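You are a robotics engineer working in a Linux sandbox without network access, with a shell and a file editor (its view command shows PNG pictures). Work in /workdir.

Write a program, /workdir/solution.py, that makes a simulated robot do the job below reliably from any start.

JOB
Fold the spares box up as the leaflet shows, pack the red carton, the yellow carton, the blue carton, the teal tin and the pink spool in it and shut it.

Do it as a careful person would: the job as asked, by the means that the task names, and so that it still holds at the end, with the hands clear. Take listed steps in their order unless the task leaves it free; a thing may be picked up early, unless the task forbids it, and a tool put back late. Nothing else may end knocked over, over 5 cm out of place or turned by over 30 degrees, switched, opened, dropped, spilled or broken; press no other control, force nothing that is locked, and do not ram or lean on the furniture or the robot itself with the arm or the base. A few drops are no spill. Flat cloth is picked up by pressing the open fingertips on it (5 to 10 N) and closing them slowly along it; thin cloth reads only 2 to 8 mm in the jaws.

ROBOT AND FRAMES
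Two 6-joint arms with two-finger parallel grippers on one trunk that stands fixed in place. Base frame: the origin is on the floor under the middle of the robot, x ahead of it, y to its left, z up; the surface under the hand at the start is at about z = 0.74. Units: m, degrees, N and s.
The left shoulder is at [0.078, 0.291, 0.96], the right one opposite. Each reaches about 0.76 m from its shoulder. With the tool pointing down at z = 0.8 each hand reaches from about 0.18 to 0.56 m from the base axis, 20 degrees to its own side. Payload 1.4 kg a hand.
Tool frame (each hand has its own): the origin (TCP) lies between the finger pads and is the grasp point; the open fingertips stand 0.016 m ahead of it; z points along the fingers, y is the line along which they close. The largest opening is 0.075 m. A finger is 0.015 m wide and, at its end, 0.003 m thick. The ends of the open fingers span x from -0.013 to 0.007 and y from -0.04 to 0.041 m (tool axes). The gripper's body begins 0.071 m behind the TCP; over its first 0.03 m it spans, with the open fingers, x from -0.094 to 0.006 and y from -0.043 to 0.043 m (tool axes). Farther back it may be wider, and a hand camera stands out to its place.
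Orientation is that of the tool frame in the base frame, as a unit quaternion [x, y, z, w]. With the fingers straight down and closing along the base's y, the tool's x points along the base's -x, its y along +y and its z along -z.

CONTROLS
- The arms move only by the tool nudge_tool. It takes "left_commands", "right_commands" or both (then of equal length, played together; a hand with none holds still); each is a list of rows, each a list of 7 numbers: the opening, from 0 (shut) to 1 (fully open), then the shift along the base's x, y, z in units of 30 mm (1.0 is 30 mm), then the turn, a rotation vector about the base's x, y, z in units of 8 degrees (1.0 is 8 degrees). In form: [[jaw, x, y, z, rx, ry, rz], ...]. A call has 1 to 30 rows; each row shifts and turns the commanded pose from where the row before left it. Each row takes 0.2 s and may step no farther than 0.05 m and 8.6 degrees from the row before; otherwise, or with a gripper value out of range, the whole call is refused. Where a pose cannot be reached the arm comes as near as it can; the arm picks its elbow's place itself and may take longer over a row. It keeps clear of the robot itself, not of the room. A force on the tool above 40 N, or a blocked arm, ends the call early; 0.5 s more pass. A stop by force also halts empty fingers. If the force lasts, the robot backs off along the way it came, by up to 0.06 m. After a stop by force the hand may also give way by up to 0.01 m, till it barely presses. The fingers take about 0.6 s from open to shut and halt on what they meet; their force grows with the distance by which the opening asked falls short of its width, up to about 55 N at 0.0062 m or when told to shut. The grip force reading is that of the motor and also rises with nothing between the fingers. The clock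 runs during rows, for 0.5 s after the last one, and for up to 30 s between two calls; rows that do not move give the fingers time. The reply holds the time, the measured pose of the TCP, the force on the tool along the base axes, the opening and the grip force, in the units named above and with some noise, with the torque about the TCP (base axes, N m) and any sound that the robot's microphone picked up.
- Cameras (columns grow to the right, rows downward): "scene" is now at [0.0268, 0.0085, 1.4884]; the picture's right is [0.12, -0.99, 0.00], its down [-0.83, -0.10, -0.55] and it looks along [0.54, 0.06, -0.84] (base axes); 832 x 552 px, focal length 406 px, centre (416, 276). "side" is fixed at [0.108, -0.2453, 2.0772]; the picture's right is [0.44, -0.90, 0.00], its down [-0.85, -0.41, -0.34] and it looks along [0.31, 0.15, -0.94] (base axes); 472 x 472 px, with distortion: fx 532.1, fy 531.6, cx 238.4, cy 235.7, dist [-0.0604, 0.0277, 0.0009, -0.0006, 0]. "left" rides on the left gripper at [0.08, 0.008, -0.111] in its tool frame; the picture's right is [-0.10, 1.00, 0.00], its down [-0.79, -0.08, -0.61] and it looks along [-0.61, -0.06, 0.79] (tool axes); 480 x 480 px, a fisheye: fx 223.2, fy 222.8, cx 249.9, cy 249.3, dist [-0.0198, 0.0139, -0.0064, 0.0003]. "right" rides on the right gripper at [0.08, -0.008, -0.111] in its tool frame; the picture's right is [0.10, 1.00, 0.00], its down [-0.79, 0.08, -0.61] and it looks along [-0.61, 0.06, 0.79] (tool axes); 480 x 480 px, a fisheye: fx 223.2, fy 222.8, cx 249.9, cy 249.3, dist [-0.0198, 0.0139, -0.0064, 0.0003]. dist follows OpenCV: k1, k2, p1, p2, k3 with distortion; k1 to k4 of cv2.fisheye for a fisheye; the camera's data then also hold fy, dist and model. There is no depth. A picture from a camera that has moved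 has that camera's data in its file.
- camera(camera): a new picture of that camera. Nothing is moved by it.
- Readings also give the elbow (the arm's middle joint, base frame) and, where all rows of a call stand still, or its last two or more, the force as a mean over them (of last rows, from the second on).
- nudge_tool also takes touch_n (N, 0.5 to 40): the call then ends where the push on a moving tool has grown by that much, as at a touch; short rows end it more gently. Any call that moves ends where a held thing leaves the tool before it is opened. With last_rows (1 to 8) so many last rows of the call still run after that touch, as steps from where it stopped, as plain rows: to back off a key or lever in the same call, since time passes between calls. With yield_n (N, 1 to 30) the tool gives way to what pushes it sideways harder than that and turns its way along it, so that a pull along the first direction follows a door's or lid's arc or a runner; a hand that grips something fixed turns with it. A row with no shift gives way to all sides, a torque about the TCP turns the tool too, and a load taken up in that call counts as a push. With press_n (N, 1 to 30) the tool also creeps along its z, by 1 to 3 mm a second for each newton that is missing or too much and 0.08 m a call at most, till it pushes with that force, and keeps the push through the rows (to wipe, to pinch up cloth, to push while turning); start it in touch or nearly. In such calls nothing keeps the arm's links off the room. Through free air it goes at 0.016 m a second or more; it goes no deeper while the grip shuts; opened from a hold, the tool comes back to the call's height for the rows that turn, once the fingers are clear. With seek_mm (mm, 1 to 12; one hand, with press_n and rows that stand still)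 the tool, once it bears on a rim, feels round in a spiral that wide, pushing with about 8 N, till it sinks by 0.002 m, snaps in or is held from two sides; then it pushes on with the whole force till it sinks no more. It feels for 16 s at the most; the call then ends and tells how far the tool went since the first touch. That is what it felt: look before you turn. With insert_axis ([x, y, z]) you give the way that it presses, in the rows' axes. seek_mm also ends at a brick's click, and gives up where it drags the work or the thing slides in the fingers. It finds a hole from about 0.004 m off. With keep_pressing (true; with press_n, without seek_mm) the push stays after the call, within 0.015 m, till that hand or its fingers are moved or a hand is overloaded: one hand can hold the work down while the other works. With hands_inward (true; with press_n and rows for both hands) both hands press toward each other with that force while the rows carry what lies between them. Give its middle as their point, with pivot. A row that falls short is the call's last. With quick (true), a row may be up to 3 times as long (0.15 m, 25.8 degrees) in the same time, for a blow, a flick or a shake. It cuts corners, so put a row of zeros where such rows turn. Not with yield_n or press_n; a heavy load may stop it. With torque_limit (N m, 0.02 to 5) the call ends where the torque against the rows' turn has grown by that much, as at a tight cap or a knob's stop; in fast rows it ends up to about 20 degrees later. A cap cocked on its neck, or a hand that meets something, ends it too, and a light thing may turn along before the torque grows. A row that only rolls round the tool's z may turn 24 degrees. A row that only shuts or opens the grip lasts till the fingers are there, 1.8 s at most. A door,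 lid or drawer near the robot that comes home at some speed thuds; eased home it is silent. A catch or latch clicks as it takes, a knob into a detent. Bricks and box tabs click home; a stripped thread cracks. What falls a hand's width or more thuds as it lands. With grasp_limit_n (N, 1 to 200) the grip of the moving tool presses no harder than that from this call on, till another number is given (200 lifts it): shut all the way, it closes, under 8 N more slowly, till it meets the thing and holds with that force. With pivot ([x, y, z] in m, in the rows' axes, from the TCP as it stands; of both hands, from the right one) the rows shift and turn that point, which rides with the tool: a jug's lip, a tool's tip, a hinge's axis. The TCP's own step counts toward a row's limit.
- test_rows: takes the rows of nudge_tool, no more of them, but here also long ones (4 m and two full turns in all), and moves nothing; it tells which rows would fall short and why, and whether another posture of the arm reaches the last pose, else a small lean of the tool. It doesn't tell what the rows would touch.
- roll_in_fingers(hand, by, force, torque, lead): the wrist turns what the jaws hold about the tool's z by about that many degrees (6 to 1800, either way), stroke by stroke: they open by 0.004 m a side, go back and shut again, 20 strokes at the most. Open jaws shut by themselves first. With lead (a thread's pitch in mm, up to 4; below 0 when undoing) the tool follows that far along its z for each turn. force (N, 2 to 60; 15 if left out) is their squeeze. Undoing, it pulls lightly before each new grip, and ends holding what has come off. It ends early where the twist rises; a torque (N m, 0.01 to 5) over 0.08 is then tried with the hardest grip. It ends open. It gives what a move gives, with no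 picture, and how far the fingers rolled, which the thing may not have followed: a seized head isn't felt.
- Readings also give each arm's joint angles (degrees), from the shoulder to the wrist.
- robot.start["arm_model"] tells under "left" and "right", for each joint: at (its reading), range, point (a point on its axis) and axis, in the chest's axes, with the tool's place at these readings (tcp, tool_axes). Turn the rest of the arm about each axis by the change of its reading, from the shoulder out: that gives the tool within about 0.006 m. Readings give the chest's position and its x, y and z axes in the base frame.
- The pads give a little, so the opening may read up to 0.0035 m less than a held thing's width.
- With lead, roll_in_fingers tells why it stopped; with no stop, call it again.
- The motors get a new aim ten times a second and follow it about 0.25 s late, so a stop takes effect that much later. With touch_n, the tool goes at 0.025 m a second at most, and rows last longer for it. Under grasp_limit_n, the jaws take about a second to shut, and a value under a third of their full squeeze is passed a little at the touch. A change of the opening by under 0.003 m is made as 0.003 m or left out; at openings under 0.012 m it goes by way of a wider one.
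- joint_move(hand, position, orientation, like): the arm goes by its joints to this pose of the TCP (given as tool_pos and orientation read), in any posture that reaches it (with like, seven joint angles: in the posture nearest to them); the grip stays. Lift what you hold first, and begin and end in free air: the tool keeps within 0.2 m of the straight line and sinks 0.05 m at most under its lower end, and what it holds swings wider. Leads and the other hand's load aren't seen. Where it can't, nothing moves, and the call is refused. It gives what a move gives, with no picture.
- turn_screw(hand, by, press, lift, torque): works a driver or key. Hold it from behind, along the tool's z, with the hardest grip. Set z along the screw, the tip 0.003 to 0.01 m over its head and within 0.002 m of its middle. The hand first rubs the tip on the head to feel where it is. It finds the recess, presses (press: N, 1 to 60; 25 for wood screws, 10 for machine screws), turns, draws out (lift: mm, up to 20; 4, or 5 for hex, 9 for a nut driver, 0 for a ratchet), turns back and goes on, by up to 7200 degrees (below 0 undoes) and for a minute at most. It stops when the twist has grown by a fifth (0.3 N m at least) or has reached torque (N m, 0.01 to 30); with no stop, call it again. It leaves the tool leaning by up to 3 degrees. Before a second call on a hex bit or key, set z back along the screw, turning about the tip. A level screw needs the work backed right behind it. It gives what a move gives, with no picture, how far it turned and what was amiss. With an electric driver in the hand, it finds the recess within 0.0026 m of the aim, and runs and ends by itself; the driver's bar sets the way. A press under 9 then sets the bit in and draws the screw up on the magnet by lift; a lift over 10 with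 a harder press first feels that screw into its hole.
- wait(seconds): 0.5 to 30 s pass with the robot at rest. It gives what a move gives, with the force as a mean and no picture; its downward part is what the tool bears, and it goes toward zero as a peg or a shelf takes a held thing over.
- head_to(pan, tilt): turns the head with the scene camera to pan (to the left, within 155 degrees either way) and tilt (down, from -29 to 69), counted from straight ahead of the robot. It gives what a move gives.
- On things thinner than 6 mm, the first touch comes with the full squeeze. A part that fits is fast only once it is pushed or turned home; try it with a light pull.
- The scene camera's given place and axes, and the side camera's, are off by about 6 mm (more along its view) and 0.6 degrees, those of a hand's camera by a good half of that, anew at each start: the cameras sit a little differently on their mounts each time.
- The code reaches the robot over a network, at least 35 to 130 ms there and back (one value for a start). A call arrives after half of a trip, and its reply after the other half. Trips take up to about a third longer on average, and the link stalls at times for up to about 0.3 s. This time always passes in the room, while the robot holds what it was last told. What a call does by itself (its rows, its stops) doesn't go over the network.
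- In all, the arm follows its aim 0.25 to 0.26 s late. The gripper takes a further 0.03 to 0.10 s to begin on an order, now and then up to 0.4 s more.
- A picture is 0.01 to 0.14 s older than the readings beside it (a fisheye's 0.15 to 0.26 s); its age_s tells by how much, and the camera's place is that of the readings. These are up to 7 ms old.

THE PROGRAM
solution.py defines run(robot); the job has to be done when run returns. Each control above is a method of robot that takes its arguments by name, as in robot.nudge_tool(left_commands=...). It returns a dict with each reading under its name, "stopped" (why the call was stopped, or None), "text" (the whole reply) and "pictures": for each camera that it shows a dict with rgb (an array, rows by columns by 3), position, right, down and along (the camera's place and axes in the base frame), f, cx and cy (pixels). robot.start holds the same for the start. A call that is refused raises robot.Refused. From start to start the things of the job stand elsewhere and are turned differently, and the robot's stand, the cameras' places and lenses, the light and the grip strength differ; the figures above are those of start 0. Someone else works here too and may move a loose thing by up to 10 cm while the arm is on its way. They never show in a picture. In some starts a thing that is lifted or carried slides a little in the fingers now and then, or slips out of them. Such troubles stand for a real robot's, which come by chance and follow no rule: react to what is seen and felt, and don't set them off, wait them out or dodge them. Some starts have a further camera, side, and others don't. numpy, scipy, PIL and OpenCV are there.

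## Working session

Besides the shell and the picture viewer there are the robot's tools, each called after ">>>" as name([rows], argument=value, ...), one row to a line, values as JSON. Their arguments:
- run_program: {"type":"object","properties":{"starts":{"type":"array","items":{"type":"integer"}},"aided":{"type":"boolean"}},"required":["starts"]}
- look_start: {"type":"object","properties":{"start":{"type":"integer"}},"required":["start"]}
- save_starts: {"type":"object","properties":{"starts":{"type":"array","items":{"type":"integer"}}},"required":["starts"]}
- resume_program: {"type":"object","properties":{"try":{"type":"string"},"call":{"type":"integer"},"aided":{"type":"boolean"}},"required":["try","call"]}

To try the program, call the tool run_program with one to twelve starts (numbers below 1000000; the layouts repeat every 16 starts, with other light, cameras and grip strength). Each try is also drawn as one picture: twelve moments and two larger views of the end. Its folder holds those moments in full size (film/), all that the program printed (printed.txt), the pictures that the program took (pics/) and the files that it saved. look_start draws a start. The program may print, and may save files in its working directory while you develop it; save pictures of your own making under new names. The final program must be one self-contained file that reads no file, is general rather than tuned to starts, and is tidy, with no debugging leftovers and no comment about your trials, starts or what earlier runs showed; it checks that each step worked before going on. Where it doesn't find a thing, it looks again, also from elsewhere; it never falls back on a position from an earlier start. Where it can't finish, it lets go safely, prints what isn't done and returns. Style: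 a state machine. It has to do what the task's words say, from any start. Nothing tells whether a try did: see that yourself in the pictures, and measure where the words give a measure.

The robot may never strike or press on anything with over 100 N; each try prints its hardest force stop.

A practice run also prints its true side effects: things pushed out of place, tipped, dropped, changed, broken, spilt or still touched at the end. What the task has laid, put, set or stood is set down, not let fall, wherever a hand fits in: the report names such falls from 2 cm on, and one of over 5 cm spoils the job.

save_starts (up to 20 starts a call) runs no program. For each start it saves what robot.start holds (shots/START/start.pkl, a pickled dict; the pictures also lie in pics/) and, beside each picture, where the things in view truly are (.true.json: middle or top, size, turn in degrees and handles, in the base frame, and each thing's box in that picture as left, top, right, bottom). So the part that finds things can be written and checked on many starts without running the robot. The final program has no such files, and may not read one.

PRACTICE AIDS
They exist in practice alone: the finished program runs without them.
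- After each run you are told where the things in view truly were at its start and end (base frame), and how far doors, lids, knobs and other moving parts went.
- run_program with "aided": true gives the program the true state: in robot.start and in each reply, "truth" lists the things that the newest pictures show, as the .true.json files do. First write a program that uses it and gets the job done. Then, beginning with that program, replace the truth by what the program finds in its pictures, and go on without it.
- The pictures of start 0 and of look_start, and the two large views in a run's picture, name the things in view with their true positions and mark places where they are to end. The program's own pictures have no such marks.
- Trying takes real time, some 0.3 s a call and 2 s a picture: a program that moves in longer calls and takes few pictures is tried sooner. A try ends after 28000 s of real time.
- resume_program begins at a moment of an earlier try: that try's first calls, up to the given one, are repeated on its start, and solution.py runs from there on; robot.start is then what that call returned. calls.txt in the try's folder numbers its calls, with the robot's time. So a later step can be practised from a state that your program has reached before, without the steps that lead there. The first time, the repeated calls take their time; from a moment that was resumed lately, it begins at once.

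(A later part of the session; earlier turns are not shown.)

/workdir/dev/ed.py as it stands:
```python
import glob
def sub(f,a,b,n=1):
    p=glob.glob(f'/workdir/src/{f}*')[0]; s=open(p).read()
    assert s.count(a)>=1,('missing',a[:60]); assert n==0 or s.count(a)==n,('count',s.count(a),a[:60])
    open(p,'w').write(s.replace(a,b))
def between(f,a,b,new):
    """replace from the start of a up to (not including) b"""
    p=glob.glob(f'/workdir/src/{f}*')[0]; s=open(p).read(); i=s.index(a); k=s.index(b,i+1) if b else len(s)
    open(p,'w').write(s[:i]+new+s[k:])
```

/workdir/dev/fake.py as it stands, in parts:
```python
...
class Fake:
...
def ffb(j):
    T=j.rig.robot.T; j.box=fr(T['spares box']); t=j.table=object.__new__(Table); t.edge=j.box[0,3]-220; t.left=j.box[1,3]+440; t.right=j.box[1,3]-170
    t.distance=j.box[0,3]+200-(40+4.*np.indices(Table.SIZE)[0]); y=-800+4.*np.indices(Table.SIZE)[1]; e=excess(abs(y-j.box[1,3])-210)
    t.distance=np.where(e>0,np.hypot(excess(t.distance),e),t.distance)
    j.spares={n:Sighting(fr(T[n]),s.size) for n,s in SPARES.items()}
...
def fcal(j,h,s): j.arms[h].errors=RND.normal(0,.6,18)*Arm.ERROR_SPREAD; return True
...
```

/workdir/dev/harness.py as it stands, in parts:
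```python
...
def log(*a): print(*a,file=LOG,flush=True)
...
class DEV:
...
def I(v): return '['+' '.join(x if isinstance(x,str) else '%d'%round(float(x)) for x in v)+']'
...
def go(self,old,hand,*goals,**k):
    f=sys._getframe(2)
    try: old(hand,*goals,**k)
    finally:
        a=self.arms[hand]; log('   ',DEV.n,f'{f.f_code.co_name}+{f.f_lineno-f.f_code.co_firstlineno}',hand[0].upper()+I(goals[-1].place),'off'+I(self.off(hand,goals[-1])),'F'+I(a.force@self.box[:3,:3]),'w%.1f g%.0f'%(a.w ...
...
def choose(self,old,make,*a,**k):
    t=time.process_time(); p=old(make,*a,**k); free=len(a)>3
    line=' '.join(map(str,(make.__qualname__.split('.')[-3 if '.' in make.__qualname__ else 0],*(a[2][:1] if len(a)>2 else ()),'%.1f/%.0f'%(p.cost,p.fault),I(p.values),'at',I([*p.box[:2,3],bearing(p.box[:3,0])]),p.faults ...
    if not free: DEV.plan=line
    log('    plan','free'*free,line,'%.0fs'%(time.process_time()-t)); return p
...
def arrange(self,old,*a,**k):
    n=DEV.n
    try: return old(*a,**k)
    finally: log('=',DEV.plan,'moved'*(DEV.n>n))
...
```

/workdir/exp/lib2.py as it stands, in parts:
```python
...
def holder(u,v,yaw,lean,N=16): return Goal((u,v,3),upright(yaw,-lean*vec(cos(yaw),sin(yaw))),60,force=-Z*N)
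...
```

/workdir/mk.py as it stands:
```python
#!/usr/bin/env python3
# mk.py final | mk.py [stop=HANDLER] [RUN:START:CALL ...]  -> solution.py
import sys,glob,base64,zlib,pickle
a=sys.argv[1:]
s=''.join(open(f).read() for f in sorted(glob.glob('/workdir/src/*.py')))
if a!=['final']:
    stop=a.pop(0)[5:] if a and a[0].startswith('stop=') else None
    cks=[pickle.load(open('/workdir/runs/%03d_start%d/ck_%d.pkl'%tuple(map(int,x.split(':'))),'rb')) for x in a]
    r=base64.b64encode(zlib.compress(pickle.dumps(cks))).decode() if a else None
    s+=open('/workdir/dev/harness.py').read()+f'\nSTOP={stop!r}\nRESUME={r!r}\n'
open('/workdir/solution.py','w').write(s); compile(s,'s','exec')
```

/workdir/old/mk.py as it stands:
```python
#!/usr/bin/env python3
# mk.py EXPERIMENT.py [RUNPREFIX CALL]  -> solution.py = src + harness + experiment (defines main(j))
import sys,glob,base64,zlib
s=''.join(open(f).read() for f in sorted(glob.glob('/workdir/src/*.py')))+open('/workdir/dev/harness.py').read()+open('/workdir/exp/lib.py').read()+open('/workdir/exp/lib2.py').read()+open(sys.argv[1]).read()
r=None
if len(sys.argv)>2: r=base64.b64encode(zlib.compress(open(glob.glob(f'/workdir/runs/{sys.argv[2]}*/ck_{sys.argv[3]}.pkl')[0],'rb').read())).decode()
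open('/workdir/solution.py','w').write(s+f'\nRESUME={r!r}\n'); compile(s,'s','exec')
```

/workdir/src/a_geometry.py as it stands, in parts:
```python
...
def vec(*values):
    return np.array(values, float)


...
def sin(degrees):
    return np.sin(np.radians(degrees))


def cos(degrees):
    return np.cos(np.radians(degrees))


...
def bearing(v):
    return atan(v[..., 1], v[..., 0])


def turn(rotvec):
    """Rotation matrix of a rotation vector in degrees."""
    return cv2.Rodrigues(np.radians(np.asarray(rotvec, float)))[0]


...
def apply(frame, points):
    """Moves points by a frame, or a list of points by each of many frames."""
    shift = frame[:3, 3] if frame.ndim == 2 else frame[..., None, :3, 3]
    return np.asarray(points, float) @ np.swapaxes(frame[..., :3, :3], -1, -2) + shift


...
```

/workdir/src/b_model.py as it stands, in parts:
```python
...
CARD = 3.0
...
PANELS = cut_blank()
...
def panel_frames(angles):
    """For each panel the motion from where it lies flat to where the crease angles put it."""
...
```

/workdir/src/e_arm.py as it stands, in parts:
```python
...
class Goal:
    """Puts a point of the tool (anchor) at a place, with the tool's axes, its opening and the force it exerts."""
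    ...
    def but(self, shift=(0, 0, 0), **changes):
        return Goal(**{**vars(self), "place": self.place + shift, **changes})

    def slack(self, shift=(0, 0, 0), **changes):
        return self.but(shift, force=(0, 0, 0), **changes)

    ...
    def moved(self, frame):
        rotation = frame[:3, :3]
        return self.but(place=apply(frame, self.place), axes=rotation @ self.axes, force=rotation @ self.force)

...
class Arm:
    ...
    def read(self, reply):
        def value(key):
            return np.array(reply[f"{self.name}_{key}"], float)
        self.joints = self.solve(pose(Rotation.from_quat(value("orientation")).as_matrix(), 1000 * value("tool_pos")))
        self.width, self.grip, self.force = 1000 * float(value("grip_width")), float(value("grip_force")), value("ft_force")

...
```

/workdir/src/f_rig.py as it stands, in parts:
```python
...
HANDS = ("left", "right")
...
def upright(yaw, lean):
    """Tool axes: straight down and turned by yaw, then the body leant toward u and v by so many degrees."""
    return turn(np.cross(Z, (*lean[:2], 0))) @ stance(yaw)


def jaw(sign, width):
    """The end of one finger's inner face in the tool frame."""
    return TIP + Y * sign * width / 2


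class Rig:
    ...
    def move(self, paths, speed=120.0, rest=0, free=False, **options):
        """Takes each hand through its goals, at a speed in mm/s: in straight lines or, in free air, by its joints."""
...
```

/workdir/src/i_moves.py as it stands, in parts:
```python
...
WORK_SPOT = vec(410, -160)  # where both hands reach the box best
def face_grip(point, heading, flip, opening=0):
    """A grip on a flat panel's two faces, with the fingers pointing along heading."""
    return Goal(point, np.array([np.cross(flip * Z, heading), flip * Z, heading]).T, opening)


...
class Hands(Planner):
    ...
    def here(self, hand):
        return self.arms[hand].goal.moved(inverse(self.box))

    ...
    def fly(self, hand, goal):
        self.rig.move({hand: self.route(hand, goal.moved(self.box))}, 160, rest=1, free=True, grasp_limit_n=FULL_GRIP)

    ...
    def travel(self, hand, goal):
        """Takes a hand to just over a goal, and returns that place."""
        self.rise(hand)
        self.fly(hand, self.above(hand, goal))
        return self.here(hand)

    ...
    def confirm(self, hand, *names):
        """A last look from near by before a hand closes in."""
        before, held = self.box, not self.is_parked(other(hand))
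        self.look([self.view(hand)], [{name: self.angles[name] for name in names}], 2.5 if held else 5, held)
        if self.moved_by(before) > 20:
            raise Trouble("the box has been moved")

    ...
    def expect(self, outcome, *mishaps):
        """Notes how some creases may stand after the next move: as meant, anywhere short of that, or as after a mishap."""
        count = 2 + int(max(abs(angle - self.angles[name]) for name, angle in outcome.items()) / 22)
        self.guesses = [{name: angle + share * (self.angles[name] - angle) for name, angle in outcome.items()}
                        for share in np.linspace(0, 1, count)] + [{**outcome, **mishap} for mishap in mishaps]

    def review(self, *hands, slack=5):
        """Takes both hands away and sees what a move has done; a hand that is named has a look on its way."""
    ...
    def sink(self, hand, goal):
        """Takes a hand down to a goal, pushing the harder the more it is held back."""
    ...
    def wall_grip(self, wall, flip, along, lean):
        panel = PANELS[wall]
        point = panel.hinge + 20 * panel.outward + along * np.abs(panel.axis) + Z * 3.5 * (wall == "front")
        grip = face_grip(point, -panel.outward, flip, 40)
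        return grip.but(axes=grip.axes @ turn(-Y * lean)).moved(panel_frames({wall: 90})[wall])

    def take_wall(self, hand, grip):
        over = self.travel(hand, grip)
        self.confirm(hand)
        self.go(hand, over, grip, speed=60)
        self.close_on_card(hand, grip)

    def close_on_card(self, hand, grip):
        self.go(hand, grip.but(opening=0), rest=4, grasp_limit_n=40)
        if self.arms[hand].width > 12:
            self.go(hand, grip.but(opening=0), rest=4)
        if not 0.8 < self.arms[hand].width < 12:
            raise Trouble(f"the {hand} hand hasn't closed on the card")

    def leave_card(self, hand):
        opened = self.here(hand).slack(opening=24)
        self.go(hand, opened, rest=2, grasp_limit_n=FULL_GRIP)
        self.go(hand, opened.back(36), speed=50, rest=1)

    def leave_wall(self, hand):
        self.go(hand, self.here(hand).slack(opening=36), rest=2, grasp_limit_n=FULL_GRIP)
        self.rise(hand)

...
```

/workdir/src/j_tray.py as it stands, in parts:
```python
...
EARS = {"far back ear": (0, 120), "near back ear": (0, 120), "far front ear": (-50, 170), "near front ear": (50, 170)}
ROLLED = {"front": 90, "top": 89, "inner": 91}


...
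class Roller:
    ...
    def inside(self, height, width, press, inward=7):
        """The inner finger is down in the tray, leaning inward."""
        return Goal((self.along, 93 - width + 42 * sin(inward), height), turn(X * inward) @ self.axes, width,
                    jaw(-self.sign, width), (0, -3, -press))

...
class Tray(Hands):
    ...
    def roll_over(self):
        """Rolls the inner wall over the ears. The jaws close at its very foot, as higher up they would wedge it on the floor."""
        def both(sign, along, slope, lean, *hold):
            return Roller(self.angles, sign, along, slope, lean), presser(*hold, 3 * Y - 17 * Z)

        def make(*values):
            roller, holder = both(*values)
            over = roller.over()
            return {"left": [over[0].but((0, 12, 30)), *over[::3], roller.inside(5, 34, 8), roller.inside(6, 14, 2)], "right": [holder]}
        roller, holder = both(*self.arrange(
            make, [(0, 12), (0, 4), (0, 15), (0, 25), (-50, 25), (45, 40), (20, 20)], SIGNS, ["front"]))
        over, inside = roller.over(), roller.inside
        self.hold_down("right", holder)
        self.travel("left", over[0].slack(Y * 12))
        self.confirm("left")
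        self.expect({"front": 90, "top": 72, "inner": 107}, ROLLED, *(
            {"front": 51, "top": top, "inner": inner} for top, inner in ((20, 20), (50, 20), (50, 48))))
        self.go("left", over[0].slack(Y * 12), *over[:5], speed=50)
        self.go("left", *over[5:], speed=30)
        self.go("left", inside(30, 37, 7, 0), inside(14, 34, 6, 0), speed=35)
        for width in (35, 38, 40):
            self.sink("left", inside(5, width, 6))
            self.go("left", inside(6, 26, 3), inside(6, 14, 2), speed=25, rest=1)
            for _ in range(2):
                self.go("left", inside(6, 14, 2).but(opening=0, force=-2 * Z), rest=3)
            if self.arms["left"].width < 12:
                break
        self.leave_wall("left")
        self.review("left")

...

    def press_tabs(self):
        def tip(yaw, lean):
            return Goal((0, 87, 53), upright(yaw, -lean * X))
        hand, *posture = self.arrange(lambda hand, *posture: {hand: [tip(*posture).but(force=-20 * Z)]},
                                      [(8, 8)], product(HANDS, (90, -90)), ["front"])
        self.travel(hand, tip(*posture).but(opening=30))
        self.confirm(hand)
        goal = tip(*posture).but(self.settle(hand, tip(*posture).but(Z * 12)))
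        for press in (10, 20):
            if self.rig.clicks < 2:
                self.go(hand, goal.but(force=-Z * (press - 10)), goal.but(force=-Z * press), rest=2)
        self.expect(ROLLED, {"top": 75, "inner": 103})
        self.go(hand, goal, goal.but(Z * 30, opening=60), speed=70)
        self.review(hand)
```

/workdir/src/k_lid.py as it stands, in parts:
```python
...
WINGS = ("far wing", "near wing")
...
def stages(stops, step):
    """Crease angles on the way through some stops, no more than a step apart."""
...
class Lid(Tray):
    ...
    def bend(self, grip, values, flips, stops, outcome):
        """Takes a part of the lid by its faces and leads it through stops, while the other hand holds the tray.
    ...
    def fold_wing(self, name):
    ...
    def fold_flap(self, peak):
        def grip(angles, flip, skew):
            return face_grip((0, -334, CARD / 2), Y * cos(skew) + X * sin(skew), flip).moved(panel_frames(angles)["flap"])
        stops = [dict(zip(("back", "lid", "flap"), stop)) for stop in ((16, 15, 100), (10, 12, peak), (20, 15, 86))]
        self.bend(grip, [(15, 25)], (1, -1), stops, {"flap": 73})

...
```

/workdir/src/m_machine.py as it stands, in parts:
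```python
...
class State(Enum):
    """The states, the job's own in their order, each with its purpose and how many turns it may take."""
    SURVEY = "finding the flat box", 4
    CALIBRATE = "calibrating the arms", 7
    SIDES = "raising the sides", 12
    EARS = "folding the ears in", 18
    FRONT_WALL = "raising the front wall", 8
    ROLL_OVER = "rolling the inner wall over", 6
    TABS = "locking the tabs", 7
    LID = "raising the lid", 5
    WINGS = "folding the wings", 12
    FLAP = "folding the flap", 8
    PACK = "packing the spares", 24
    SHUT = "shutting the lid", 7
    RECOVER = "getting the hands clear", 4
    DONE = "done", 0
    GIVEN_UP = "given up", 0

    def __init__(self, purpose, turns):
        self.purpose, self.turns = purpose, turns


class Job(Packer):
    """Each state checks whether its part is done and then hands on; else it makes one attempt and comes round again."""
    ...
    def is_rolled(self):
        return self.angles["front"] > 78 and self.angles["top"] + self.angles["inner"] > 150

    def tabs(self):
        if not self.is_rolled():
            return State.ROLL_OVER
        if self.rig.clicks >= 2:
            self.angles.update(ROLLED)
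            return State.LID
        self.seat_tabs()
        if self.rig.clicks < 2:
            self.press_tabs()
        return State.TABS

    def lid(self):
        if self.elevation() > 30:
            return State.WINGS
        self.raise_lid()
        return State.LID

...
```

```bash
cd /workdir; for d in $(ls -d runs/07[4-9]*); do echo == $d; grep -v "plan \|rise+\|hold_down+3\|take_wall\|close_on\|settle\|^    [0-9]* look" $d/log.txt | cut -c1-170 | head -50; done
```

```text
== runs/074_start2
@ 331 front_wall t=0
@ 331 inner_wall t=0
    338 leave_wall+1 R[-102 0 22] off[-1 0 -1] F[0 0 0] w36.2 g0 FEn=85 Sn=89 box=[379 -153 9]
= roll_over front 0.5/0 [1 0 0 7 -3 -61 48 34] at [378 -151 9]  moved
    347 hold_down+4 R[-3 -61 3] off[-6 2 1] F[-2 -3 21] w60.0 g0 box=[379 -152 9]
    351 roll_over+17 L[0 83 84] off[3 -7 1] F[-2 6 1] w43.6 g0 WT=6 IW=22 FW=90 FEf=90 FEn=90 Sn=88
    352 roll_over+18 L[0 58 52] off[3 -3 -13] F[0 3 5] w37.0 g3 WT=80 IW=36 FW=91 FEf=94 FEn=94
    353 roll_over+19 L[0 59 14] off[2 -1 5] F[-1 3 6] w34.2 g2 WT=98 IW=43 FEf=92 FEn=92 Sn=90
    354 sink+4 L[0 63 5] off[-1 -4 1] F[-2 5 6] w34.9 g6 IW=52 FEf=91 FEn=91 box=[380 -152 9]
! 355 ['stopped in row 12 (left hand): the held thing left the tool; the commanded pose is now the measured one']
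    357 roll_over+22 L[0 84 6] off[4 -6 1] F[-3 12 3] w15.3 g8 WT=69 IW=105 FW=90 box=[380 -152 8]
    358 roll_over+24 L[0 84 6] off[5 -2 3] F[-1 5 4] w9.5 g50 IW=111 FEf=90 FEn=90 BW=1 box=[381 -152 8] tilt1
    359 roll_over+24 L[0 84 6] off[5 -2 3] F[-1 5 5] w9.5 g50 
! 360 ['stopped in row 2 (right hand): the force on the tool passed its limit at 40 N (the readings are from after the stop); the commanded pose is now the measured one']
    362 leave_wall+1 L[0 84 6] off[4 -4 2] F[1 -2 0] w36.4 g1 WT=72 IW=85 FW=88 box=[382 -151 8]
# 368 look 4 195 0.83 d[3 0 0] err[0 1 0] FW 51(52) WT 58(56) IW 59(63) 6s
@ 368 inner_wall t=864
= roll_over front 0.6/0 [1 2 0 8 -9 -63 47 35] at [382 -150 8]  
    373 hold_down+4 R[-9 -63 3] off[-8 2 0] F[-3 -3 25] w59.1 g0 box=[383 -151 8]
    377 roll_over+17 L[2 108 37] off[0 -2 1] F[0 1 -2] w38.1 g1 WT=54 IW=62 FW=70 FEf=88 FEn=89
    380 roll_over+18 L[2 93 41] off[-1 0 -13] F[-1 4 3] w38.3 g2 WT=63 IW=70 FW=90 FEf=90 FEn=90 box=[384 -151 8]
    381 roll_over+19 L[2 59 14] off[-2 2 -10] F[-1 2 3] w33.0 g1 WT=68 IW=82 FW=88 FEf=89
    382 sink+4 L[2 63 5] off[-5 -2 0] F[-5 11 7] w34.2 g8 FW=90 FEf=91 FEn=91
! 383 ['stopped in row 14 (left hand): the held thing left the tool; the commanded pose is now the measured one']
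    385 roll_over+22 L[2 84 6] off[0 -3 -1] F[-2 10 2] w13.8 g6 WT=69 IW=108 FEf=90 FEn=90 box=[385 -150 8]
    386 roll_over+24 L[2 84 6] off[1 0 3] F[-2 6 4] w9.3 g56 IW=111 BW=2 box=[385 -150 8] tilt1
    387 roll_over+24 L[2 84 6] off[1 -1 3] F[-1 6 4] w9.3 g56 
    388 leave_wall+1 L[2 84 6] off[2 -8 3] F[1 0 0] w35.7 g1 WT=68 IW=83 FW=87 FEf=89 box=[385 -150 8]
# 394 look 7 189 0.79 d[2 1 0] err[-1 1 0] FW 51(52) WT 56(54) IW 61(63) 6s
@ 394 inner_wall t=938
= roll_over front 0.6/0 [1 -1 0 8 -5 -66 42 35] at [384 -149 8]  
    399 hold_down+4 R[-5 -66 3] off[-8 2 0] F[-3 -2 26] w60.0 g0 box=[387 -149 8]
    403 roll_over+17 L[-1 108 37] off[-1 -3 1] F[3 0 -3] w38.3 g0 WT=53 IW=62 FW=72 FEf=88 FEn=89
    406 roll_over+18 L[-1 93 41] off[-1 -1 -13] F[-3 5 4] w38.4 g2 WT=62 IW=70 FW=90 FEf=91 FEn=90 box=[388 -149 8]
    407 roll_over+19 L[-1 59 14] off[-1 2 -10] F[3 -1 4] w32.4 g1 WT=68 IW=82 FW=88 FEf=89
    408 sink+4 L[-1 63 5] off[-4 -2 1] F[-2 6 6] w34.0 g8 IW=83 FW=91 FEf=93 FEn=94
    409 roll_over+22 L[-1 84 6] off[0 -3 -1] F[0 4 0] w14.6 g7 IW=107 FW=90 FEf=91 FEn=91
    410 roll_over+24 L[-1 84 6] off[2 -1 4] F[-1 5 4] w9.3 g54 WT=69 IW=111 FEf=90 FEn=90 BW=2 box=[389 -150 8] tilt2
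    411 roll_over+24 L[-1 84 6] off[2 -1 4] F[0 4 4] w9.3 g54 
    412 leave_wall+1 L[-1 84 6] off[3 -7 3] F[4 -6 0] w35.6 g0 WT=71 IW=84 FW=88 FEf=89 box=[389 -149 8]
# 418 look 10 206 0.84 d[2 0 0] err[-2 1 0] FW 51(52) WT 53(54) IW 62(63) 6s
@ 418 inner_wall t=1007
= roll_over front 0.8/1 [1 -4 0 8 -3 -60 45 37] at [388 -148 8]  
    423 hold_down+4 R[-3 -60 3] off[-5 2 1] F[-2 -2 21] w60.0 g0 box=[391 -148 8]
    427 roll_over+17 L[-4 109 37] off[0 -3 -1] F[-1 2 -2] w38.0 g0 WT=53 FW=70 FEf=88 FEn=88
    430 roll_over+18 L[-4 93 41] off[0 -1 -12] F[-1 3 2] w38.1 g1 WT=61 IW=70 FW=90 FEf=91 FEn=90
    431 roll_over+19 L[-4 59 14] off[-1 2 -10] F[2 0 4] w32.4 g1 WT=68 IW=83 FW=88 FEf=89
    432 sink+4 L[-4 63 5] off[-3 -3 1] F[-2 7 6] w34.3 g10 WT=67 IW=82 FW=91 FEf=93 FEn=94
    433 roll_over+22 L[-4 84 6] off[0 -3 -1] F[-3 8 0] w14.7 g8 WT=68 IW=107 FW=90 FEf=91 FEn=91
    434 roll_over+24 L[-4 84 6] off[2 -1 2] F[-1 4 4] w9.7 g45 WT=69 IW=111 FEf=90 FEn=90 BW=1 box=[391 -148 8] tilt1
== runs/075_start3
@ 370 inner_wall t=0
= roll_over front 0.5/0 [1 0 0 8 -5 -62 54 34] at [398 -148 16]  
    375 hold_down+4 R[-5 -62 3] off[-3 1 3] F[-2 -2 20] w59.0 g0 
    379 roll_over+17 L[0 109 37] off[-1 -6 5] F[0 1 0] w38.2 g1 WT=58 IW=20 FW=78 FEf=89 FEn=89 Sn=89
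    382 roll_over+18 L[0 93 41] off[-1 -1 -5] F[2 -1 5] w38.5 g2 WT=90 IW=30 FW=90 FEf=90 FEn=90
    383 roll_over+19 L[0 59 14] off[0 1 4] F[-2 6 6] w33.1 g3 WT=98 IW=46 Sn=90
    384 sink+4 L[0 63 5] off[0 -2 4] F[0 4 6] w33.1 g3 IW=55
    385 sink+4 L[0 63 -1] off[0 -1 5] F[-1 4 7] w33.1 g4 WT=97
    386 roll_over+22 L[0 84 6] off[1 -4 0] F[1 3 2] w15.1 g12 WT=68 IW=107 FW=91 FEf=91 FEn=91 box=[399 -148 16]
! 387 ['stopped in row 1 (right hand): the force on the tool passed its limit at 40 N (the readings are from after the stop); the commanded pose is now the measured one']
! 388 ['stopped in row 2 (left hand): the held thing left the tool; the commanded pose is now the measured one']
    390 roll_over+24 L[0 84 6] off[2 -4 4] F[-1 6 4] w9.7 g46 BW=1 BEf=81 WT=77 IW=103 FW=90 FEf=90 FEn=90 box=[400 -151 16] tilt1
    391 roll_over+24 L[0 84 6] off[2 -4 4] F[-1 5 2] w9.4 g46 box=[400 -151 15] tilt1
    392 leave_wall+1 L[0 84 6] off[-1 -1 0] F[-4 5 0] w36.4 g0 WT=78 IW=101 box=[400 -151 16]
# 398 look 2 263 0.94 d[2 -4 -1] err[2 0 -1] FW 89(90) WT 71(78) IW 110(101) 1s
@ 398 inner_wall t=916
@ 398 tabs t=916
= seat_tabs front 0.0/0 [left 0 8] at [402 -151 15]  
    402 seat_tabs+11 L[0 78 12] off[1 -1 0] F[-1 1 1] w59.8 g0 Sf=90
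! 403 ['heard: click, click']
    403 seat_tabs+12 L[0 91 12] off[3 -12 -2] F[-1 3 9] w9.4 g50 WT=80 box=[405 -163 15]
    404 seat_tabs+13 L[0 91 12] off[3 -12 -4] F[-2 3 22] w9.0 g49 WT=81 IW=99 box=[406 -164 15]
    405 seat_tabs+15 L[0 91 8] off[3 -12 0] F[-2 2 24] w9.4 g21 
    406 seat_tabs+15 L[0 91 8] off[3 -12 -6] F[0 2 22] w9.7 g12 WT=82
    407 seat_tabs+15 L[0 91 8] off[3 -12 -6] F[-1 2 21] w10.1 g10 
    408 seat_tabs+16 L[0 91 8] off[1 -2 -2] F[0 -1 -1] w29.9 g0 IW=98 box=[405 -162 15]
# 412 look 4 247 0.92 d[1 -8 -1] err[1 1 -1] FW 90(90) WT 88(82) IW 91(98) 1s
@ 412 tabs t=947
@ 412 lid t=947
# END 412 t=947 cpu 5 LID BEn=85 BEf=81 WT=82 IW=98 FW=90 FEf=90 Sf=90 FEn=90 Sn=90 box=[404 -160 15]
```

```bash
cd /workdir && cat > /tmp/e1.py <<'E'
exec(open('/workdir/dev/ed.py').read())
between('j_','        for width in (35, 38, 40):','    def press_tabs','''        for height, width in ((7, 35), (4, 37), (2, 39)):
            self.sink("left", inside(height, width, 6))
            self.go("left", inside(height + 1, 26, 3), inside(height + 1, 13, 2), speed=25, rest=2)
            if self.arms["left"].width < 16:
                break
        shut = inside(8, 10, 3).but(opening=12, anchor=jaw(-roller.sign, 10), force=-3 * Z)
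        self.rig.move({"left": [shut.moved(self.box)], "right": [holder.slack(Z * 12).moved(self.box)]}, 60)
        self.squeeze_home("left", shut)

    def squeeze_home(self, hand, grip):
        """Squeezes the foot of the inner wall home, then eases the grip under a push, so that the tabs sink into their slots."""
        self.go(hand, grip.but(opening=0, force=-8 * Z), speed=30, rest=5)
        self.go(hand, grip.but(opening=0, force=-22 * Z), speed=30, rest=2)
        for squeeze in (20, 13, 8):
            if self.rig.clicks < 2:
                self.go(hand, grip.but(-4 * Z, opening=0, force=-22 * Z), rest=4, grasp_limit_n=squeeze)
        self.go(hand, grip.slack(opening=30), rest=2)
        self.review(hand)

    def seat_tabs(self):
        def grip(yaw, lean, slope, v, z, opening):
            return Goal((0, v, z), turn(X * slope) @ upright(yaw, -lean * X), opening)

        def make(hand, *posture):
            return {hand: [grip(*posture, 0, 78, 12, 60), grip(*posture, 7, 91, 8, 0).but(force=-22 * Z)]}
        hand, *posture = self.arrange(make, [(8, 8)], product(HANDS, (0, 180)), ["front", "near front ear", "far front ear"])
        self.travel(hand, grip(*posture, 0, 78, 60, 60))
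        self.confirm(hand)
        self.expect(ROLLED, SPRUNG)
        self.go(hand, grip(*posture, 0, 78, 60, 60), grip(*posture, 3, 78, 12, 60), speed=50, rest=1)
        self.go(hand, grip(*posture, 7, 90, 12, 12), speed=30)
        self.squeeze_home(hand, grip(*posture, 7, 91, 12, 0))

''')
sub('j_','''ROLLED = {"front": 90, "top": 89, "inner": 91}
''','''ROLLED, SPRUNG = {"front": 90, "top": 81, "inner": 99}, {"front": 52, "top": 54, "inner": 62}
''')
sub('j_','''        self.expect({"front": 90, "top": 72, "inner": 107}, ROLLED, *(
            {"front": 51, "top": top, "inner": inner} for top, inner in ((20, 20), (50, 20), (50, 48))))
''','''        self.expect(ROLLED, SPRUNG, {**SPRUNG, "inner": 25}, {**SPRUNG, "top": 20, "inner": 20})
''')
sub('j_','self.expect(ROLLED, {"top": 75, "inner": 103})','self.expect(ROLLED, SPRUNG)')
sub('m_','''        self.seat_tabs()
        if self.rig.clicks < 2:
            self.press_tabs()
''','''        if self.turns[State.TABS] % 2:
            self.press_tabs()
        else:
            self.seat_tabs()
''')
sub('m_','"locking the tabs", 7','"locking the tabs", 10')
E
python3 /tmp/e1.py && cat > lg <<'E'
#!/bin/bash
# lg RUN [N]: condensed logs
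for d in /workdir/runs/$(printf %03d $1)_*; do echo == $(basename $d); grep -v "^    plan \|rise+\|hold_down+3\|take_wall\|settle\|^    [0-9]* look\|^    spare" $d/log.txt | sed 's/ (the readings are from after the stop)//;s/; the commanded pose is now the measured one//' | cut -c1-${3:-150} | head -${2:-60}; done
E
chmod +x lg; ./mk.py stop=lid 71:2:331 71:3:370
```

```text
(no output)
```

>>> resume_program(try="071_start2", call=331, aided=true)

```text
start 2: the program ran to its end; ended at 883 s after 46 calls; force stops 0; side effects: none; picture: runs/076_start2/film.png
truly, at the start (base frame, m): spares box middle [0.495, -0.096, 0.741], turned -175.0 degrees; red carton middle [0.392, 0.19, 0.751], turned -72.0 degrees; spares box inside top [0.495, -0.098, 0.743], turned -175.0 degrees; yellow carton middle [0.468, 0.182, 0.751], turned -104.0 degrees; blue carton middle [0.556, 0.165, 0.751], turned -125.0 degrees; teal tin middle [0.44, 0.273, 0.751], turned -89.0 degrees; pink spool middle [0.574, 0.274, 0.748], turned -110.0 degrees; spares box right front ear middle [0.359, 0.01, 0.741], turned to -0.0 degrees (shut 90.0, open 0.0); spares box right side middle [0.369, -0.107, 0.741], turned to 0.0 degrees (shut 90.0, open 0.0); spares box right back ear middle [0.379, -0.222, 0.741], turned to 0.0 degrees (shut 90.0, open 0.0); spares box front wall middle [0.485, 0.02, 0.741], turned to -0.0 degrees (shut 90.0, open 0.0); spares box wall top middle [0.482, 0.048, 0.741], turned to -0.0 degrees (shut 90.0, open 0.0); spares box inner wall middle [0.48, 0.075, 0.741], turned to 0.0 degrees (shut 90.0, open 0.0); spares box back wall middle [0.505, -0.212, 0.741], turned to -0.0 degrees (shut 90.0, open 0.0); spares box right lid wing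 middle [0.399, -0.336, 0.741], turned to 0.0 degrees (shut 90.0, open 0.0); spares box left front ear middle [0.61, 0.032, 0.741], turned to -0.0 degrees (shut 90.0, open 0.0)
truly, at the end (base frame, m): spares box middle [0.379, -0.158, 0.742], turned -171.0 degrees; red carton middle [0.392, 0.19, 0.751], turned -72.0 degrees; spares box inside top [0.379, -0.159, 0.743], turned -171.0 degrees; yellow carton middle [0.468, 0.182, 0.751], turned -104.0 degrees; blue carton middle [0.556, 0.165, 0.751], turned -125.0 degrees; teal tin middle [0.44, 0.273, 0.751], turned -89.0 degrees; pink spool middle [0.574, 0.274, 0.748], turned -110.0 degrees; spares box right lid wing middle [0.299, -0.403, 0.742], turned to 0.0 degrees (shut 90.0, open 0.0); spares box lid flap middle [0.429, -0.488, 0.742], turned to 0.0 degrees (shut 90.0, open 0.0); spares box lid middle [0.413, -0.382, 0.741], turned to 0.0 degrees (shut 90.0, open 0.0); spares box right back ear middle [0.319, -0.258, 0.766], turned to 85.9 degrees (shut 90.0, open 0.0); spares box back wall middle [0.396, -0.273, 0.742], turned to -0.0 degrees (shut 90.0, open 0.0); spares box left lid wing middle [0.528, -0.368, 0.742], turned to 0.2 degrees (shut 90.0, open 0.0); spares box right side middle [0.279, -0.173, 0.766], turned to 90.5 degrees (shut 90.0, open 0.0)
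truly, parts that move: spares box right front ear turns from 90 (shut) to 0 (open) degrees: -0 at the start, -0 to 93.6 on the way, 89.6 at the end; spares box right side turns from 90 (shut) to 0 (open) degrees: 0 at the start, 0 to 90.5 on the way, 90.5 at the end; spares box right back ear turns from 90 (shut) to 0 (open) degrees: 0 at the start, 0 to 86 on the way, 85.9 at the end; spares box front wall turns from 90 (shut) to 0 (open) degrees: -0 at the start, -0 to 90.6 on the way, 89.5 at the end; spares box wall top turns from 90 (shut) to 0 (open) degrees: -0 at the start, -0 to 97.7 on the way, 80.8 at the end; spares box inner wall turns from 90 (shut) to 0 (open) degrees: 0 at the start, 0 to 111.3 on the way, 98.3 at the end; spares box back wall turns from 90 (shut) to 0 (open) degrees: -0 at the start, -0.2 to -0 on the way, -0 at the end; spares box right lid wing turns from 90 (shut) to 0 (open) degrees: 0 at the start, 0 to 0 on the way, 0 at the end
```

```bash
cd /workdir; ./lg 76 40
```

```text
== 076_start2
@ 331 front_wall t=0
@ 331 inner_wall t=0
    336 close_on_card+1 R[-102 0 22] off[-1 0 -2] F[-1 0 -1] w2.3 g35 FEn=86 Sn=90 box=[485 -198 14]
    338 leave_wall+1 R[-101 0 22] off[-1 0 0] F[-1 0 0] w36.2 g0 FEn=85 Sn=89 box=[378 -153 9]
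= roll_over front 0.5/0 [1 0 0 6 -3 -61 48 34] at [376 -152 9]  moved
    347 hold_down+4 R[-3 -61 3] off[-6 1 0] F[-1 -4 19] w60.0 g0 
    351 roll_over+16 L[0 83 84] off[2 -7 1] F[-1 4 1] w43.6 g0 WT=6 IW=22 FW=90 FEf=90 FEn=90
    352 roll_over+17 L[0 58 52] off[2 -3 -13] F[-1 1 6] w37.1 g5 WT=80 IW=36 FW=91 FEf=94 FEn=94 Sn=88
    353 roll_over+18 L[0 59 14] off[1 -1 8] F[0 3 7] w34.3 g3 WT=98 IW=41 FEf=93 FEn=93 Sn=90
    354 sink+4 L[0 63 7] off[-2 -4 2] F[-1 2 5] w34.4 g3 IW=54 FW=90 FEf=91 FEn=92
    355 roll_over+21 L[0 85 8] off[3 -6 -1] F[1 4 1] w14.4 g11 WT=68 IW=106 FW=91 FEn=91
    357 squeeze_home+2 L[0 88 8] off[6 -12 -2] F[-1 2 6] w8.9 g56 WT=69 IW=111 FW=90 FEf=90 FEn=90 box=[381 -162 8]
    358 squeeze_home+3 L[0 88 8] off[7 -12 -4] F[-1 2 20] w8.9 g56 
    359 squeeze_home+6 L[0 88 4] off[6 -12 0] F[0 1 20] w9.2 g25 WT=72 IW=108
    360 squeeze_home+6 L[0 88 4] off[7 -11 -2] F[-2 1 20] w9.5 g13 WT=77 IW=104
    361 squeeze_home+6 L[0 88 4] off[7 -11 -2] F[0 1 21] w9.6 g6 
    362 squeeze_home+7 L[0 88 8] off[3 -1 1] F[-1 0 0] w30.2 g0 IW=102 box=[379 -159 9]
# 368 look 4 221 0.93 d[0 -5 0] err[-1 1 0] FW 89(90) WT 80(77) IW 102(102) 2s
@ 368 inner_wall t=865
@ 368 tabs t=865
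= press_tabs front 0.0/0 [left -90 8] at [378 -157 9]  
! 373 ['heard: click, click']
    373 press_tabs+10 L[0 87 53] off[-1 1 -1] F[0 0 11] w0.0 g40 WT=81 IW=98
    374 press_tabs+12 L[0 87 83] off[1 1 1] F[-3 7 0] w60.1 g0 
# 377 look 6 190 0.88 d[-1 1 0] err[-1 2 0] FW 91(90) WT 84(81) IW 99(98) 1s
@ 377 tabs t=883
@ 377 lid t=883
# END 377 t=883 cpu 13 LID BEn=86 WT=81 IW=98 FW=90 FEf=90 Sf=90 FEn=90 Sn=90 BEf=83 box=[379 -158 9]
```

```bash
cd /workdir && cat > /tmp/e1.py <<'E'
exec(open('/workdir/dev/ed.py').read())
between('m_','    def tabs(self)','    def lid(self)','''    def tabs(self):
        if self.is_rolled():
            self.press_tabs()
        if not self.is_rolled():
            return State.ROLL_OVER
        if self.rig.clicks >= 2:
            self.angles.update(LOCKED)
            return State.LID
        self.seat_tabs()
        return State.TABS

''')
sub('m_','"locking the tabs", 10','"locking the tabs", 7')
sub('j_','''ROLLED, SPRUNG = {"front": 90, "top": 81, "inner": 99}, {"front": 52, "top": 54, "inner": 62}
''','''SPRUNG, ROLLED, LOCKED = ({"front": front, "top": top, "inner": inner} for front, top, inner in ((52, 54, 62), (90, 78, 102), (90, 87, 93)))
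''')
sub('j_','''        for press in (10, 20):
            if self.rig.clicks < 2:
                self.go(hand, goal.but(force=-Z * (press - 10)), goal.but(force=-Z * press), rest=2)
        self.expect(ROLLED, SPRUNG)
''','''        self.expect(LOCKED, SPRUNG)
        self.go(hand, goal, goal.but(force=-21 * Z), rest=3)
''')
E
python3 /tmp/e1.py
cat > dev/wing1.py <<'E'
import sys; L=sys.argv[1:]; sys.argv=sys.argv[:1]
exec(open('/workdir/dev/fake.py').read())
def log(*a): pass
def arr(j,make,values,options=((),),moving=()):
    (x, y), yaw = (j.box[:2, 3] + WORK_SPOT) / 2, bearing(j.box[:3, 0])
    p=j.choose(make,values,list(options),moving,[(x,80),(y,80),(yaw/2,30)]); j.box=p.box
    OUT.append('%.0f/%.0f%s%s%s'%(p.cost,p.fault,I([*p.box[:2,3],bearing(p.box[:3,0])]),I(p.values[-2:]),','.join(p.faults))); raise Halt
Job.arrange=arr
for n in map(int,L):
  for bw,l in ((29,12),(44,18)):
    j=DEV.job=Job(Fake(n)); ffb(j); RND=np.random.default_rng(n); [fcal(j,h,0) for h in HANDS]; OUT=[]
    j.angles.update({k:90 for k in j.angles}); j.angles.update({'back':bw,'lid':l,'flap':0,'far wing':0,'near wing':0})
    for w in WINGS+('flap',):
        try: j.fold_wing(w) if w!='flap' else j.fold_flap(141)
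        except Halt: j.angles[w]=88
    print(n,bw,*OUT,flush=True)
E
(python3 dev/wing1.py 7 13 10 > /tmp/w1.txt 2>&1 & python3 dev/wing1.py 14 3 15 > /tmp/w2.txt 2>&1; wait); cat /tmp/w1.txt /tmp/w2.txt
```

```text
7 29 743/27[470 102 -35][25 17] 613/25[478 95 -40][-3 19]rbody 454/19[386 -123 -16][-18 11]ljoints,lthings,rjoints,rnod,rthings
7 44 367/26[434 -111 -86][34 3] 2/1[399 -150 -66][24 1] 0/0[383 -143 -12][19 13]
13 29 2/0[483 -149 -49][22 27] 195/14[514 -102 -60][-3 7]rbody 1/0[469 -74 -18][22 24]
13 44 1/0[406 -130 -44][20 15] 0/0[429 -134 -28][24 9] 0/0[426 -147 -8][22 29]
10 29 4/1[445 9 -28][20 29] 240/14[487 -205 -89][2 7]rjoints,rbody,a0,a1 1/1[422 -138 -20][21 20]
10 44 1/0[406 -137 -51][24 19] 1/1[431 -94 -41][20 5] 0/0[422 -90 -15][14 24]
14 29 122/11[420 -61 -26][14 49]rjoints,rnod,a1 673/26[407 -175 -18][10 82]lthings,rover,rjoints,rbody 0/0[410 -150 -6][11 19]
14 44 17/3[407 -106 -31][14 29]rjoints,rnod 0/0[398 -116 -22][20 18] 0/0[404 -138 -11][8 15]
3 29 2/0[444 -43 -33][20 23] 374/21[467 -59 -52][1 10]rjoints,rbody 1/0[442 -43 -16][16 27]
3 44 1/0[405 -120 -44][21 22] 0/0[424 -119 -28][24 10] 0/0[419 -111 -10][13 22]
15 29 3/1[460 -111 -41][17 38] 88/8[510 -165 -87][5 3]rjoints,rbody,a0,a1 0/0[451 -152 -29][-2 21]
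15 44 2/0[405 -126 -48][19 18] 0/0[429 -131 -31][24 9] 0/0[422 -143 -15][10 15]
```

```bash
cd /workdir && cat > /tmp/e1.py <<'E'
exec(open('/workdir/dev/ed.py').read())
between('k_','    def bend(self','    def shut_lid','''    def bend(self, name, grip, values, flips, stops, outcome):
        """Takes a part of the lid by its faces and leads it through stops, while the other hand holds the tray.

        grip(flip, skew) is the grip on the flat blank. The values are its skew, and by how much the lid is
        lifted as the stroke begins and as it ends.
        """
        def stroke(flip, skew, first, last, step):
            def at(angles):
                lift = np.interp(angles[name], (self.angles[name], stops[-2][name]), (first, last))
                return grip(flip, skew).moved(panel_frames({**angles, "back": min(85, angles["back"] + lift)})[name])
            way = stages([self.angles, *stops[:-1]], step)
            entry = at(self.angles).but(place=apply(panel_frames(self.angles)[name], grip(flip, skew).place), opening=44)
            return entry, list(map(at, way)), list(map(at, stages([way[-1], stops[-1]], step)[1:]))

        def make(wall, holder_flip, flip, along, lean, *values):
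            entry, there, back = stroke(flip, *values, 45)
            return {"left": [self.wall_grip(wall, holder_flip, along, lean)],
                    "right": [entry, entry.back(38), *there, *back, back[-1].back(36).but(opening=24)]}
        wall, holder_flip, flip, along, lean, *values = self.arrange(
            make, [(20, 25), (8, 20), *values], product(("near side", "front"), (1, -1), flips), ["back"])
        self.take_wall("left", self.wall_grip(wall, holder_flip, along, lean))
        self.go("left", self.here("left").but(force=-3 * Z))
        self.fly("right", stroke(flip, *values, 14)[0].back(38))
        self.confirm("right", "back", "lid")
        self.expect({name: outcome, "back": self.angles["back"], "lid": self.angles["lid"]})
        entry, there, back = stroke(flip, *values, 14)
        self.go("right", entry.back(38), entry, there[0].but(opening=20), speed=70)
        self.close_on_card("right", there[0])
        self.go("right", *there, speed=80, rest=2)
        self.go("right", *back, speed=80)
        self.leave_card("right")
        self.leave_wall("left")
        self.review("right")

    def fold_wing(self, name):
        out = PANELS[name].outward

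        def grip(flip, skew):
            return face_grip(vec(0, -270, CARD / 2) + out * 126, Y * cos(skew) - out * sin(skew), flip)
        self.bend(name, grip, [(25, 6), (6, 11), (15, 18)], [out[0]], [{name: 168}, {name: 98}], 88)

    def fold_flap(self, peak):
        def grip(flip, skew):
            return face_grip((0, -334, CARD / 2), Y * cos(skew) + X * sin(skew), flip)
        stops = [dict(zip(("back", "lid", "flap"), stop)) for stop in ((16, 15, 100), (10, 12, peak), (20, 15, 86))]
        self.bend("flap", grip, [(15, 25), (0, 7), (0, 5)], (1, -1), stops, 73)

''')
E
python3 /tmp/e1.py; sed -i 's/((29,12),(44,18))/((29,12),)/; s/p.values\[-2:\]/p.values[-3:]/' dev/wing1.py
(python3 dev/wing1.py 7 13 10 > /tmp/w1.txt 2>&1 & python3 dev/wing1.py 14 3 15 > /tmp/w2.txt 2>&1; wait); cat /tmp/w1.txt /tmp/w2.txt
```

```text
7 29 1011/28[437 -9 -19][6 5 51]rjoints,rnod 331/13[337 -213 -5][19 32 70]lthings,rjoints,rnod,rbody,a0,a1 1/0[393 -155 -5][26 0 2]
13 29 2/0[472 -96 -45][25 4 12] 17/3[507 -57 -32][12 31 22]rbody 0/0[410 -92 -8][20 0 3]
10 29 4/1[445 10 -28][20 5 26] 51/6[448 -12 -23][10 37 16]rbody 0/0[410 -96 -9][16 1 1]
14 29 133/10[418 -73 -27][15 14 48]rjoints,rnod,a1 128/10[432 -62 -22][18 36 21]rbody 1/1[390 -182 -17][14 3 0]
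3 29 2/0[451 -57 -35][21 7 24] 35/5[456 -42 -24][11 34 22]rbody 0/0[399 -117 -10][15 1 1]
15 29 13/4[473 -130 -53][22 -5 15] 99/10[469 -148 -54][10 40 9]rbody 1/0[465 -162 -19][15 6 -1]
```

```bash
cd /workdir && cat src/d_spares.py | sed -n '/^class Table/,$p'; ls shots/7 shots/7/pics; python3 - <<'E'
import cv2,glob,numpy as np
ims=[cv2.imread(sorted(glob.glob(f'/workdir/shots/{n}/pics/*scene.png'))[0]) for n in (7,14)]
cv2.imwrite('/tmp/a.png',np.hstack([cv2.resize(i,None,fx=.8,fy=.8) for i in ims]))
E
```

```text
class Table:
    """The part of the table that the box may use, and how far each place is from the leaflet, which leans back."""
    ORIGIN, PITCH, SIZE, LEAN = vec(40, -800), 4.0, (236, 340), 25

    def __init__(self, picture, camera, box):
        tones, known = top_view(picture, camera, TABLE_Z, self.ORIGIN, self.SIZE, self.PITCH)
        places = self.ORIGIN + self.PITCH * np.dstack(np.indices(self.SIZE))
        ahead, aside = np.moveaxis(places - box[:2, 3], -1, 0)
        warm = cv2.GaussianBlur(tones[..., 1] + tones[..., 2], (0, 0), 1)
        strange = warm < wood_hue(tones[known & (np.abs(ahead) < 180) & (np.abs(aside) < 350)]).sum() + 0.55 * GREY.sum()
        strange = ndimage.binary_opening(strange & known, np.ones((3, 3)))
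        self.edge = np.median(np.where(strange & (ahead < 0), places[..., 0], self.ORIGIN[0]).max(0)[np.abs(aside[0]) < 150])
        off_table = (strange[np.abs(ahead[:, 0]) < 150].mean(0) > 0.7) & (aside[0] > 250)
        self.right, self.left = box[1, 3] - 170, places[0, off_table, 1].min(initial=places[0, -1, 1])
        labels, _ = ndimage.label(strange & (ahead > 120) & (np.abs(aside) < 340))
        standing = (labels > 0) & (np.bincount(labels.ravel())[labels] * self.PITCH ** 2 > 12000)
        standing[-1] = True
        self.distance = self.PITCH * (ndimage.distance_transform_edt(~standing) - ndimage.distance_transform_edt(standing))
        self.distance = ndimage.gaussian_filter(self.distance, 1.5)

    def gap(self, points):
        cells = np.moveaxis((points[..., :2] - self.ORIGIN) / self.PITCH, -1, 0)
        level = ndimage.map_coordinates(self.distance, cells, order=1, mode="nearest")
        return level * cos(self.LEAN) + (points[..., 2] - TABLE_Z) * sin(self.LEAN)


shots/7:
T.pkl
pics
start.pkl

shots/7/pics:
000_left.json
000_left.png
000_left.true.json
000_right.json
000_right.png
000_right.true.json
000_scene.json
000_scene.png
000_scene.true.json
000_side.json
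000_side.png
000_side.true.json
```

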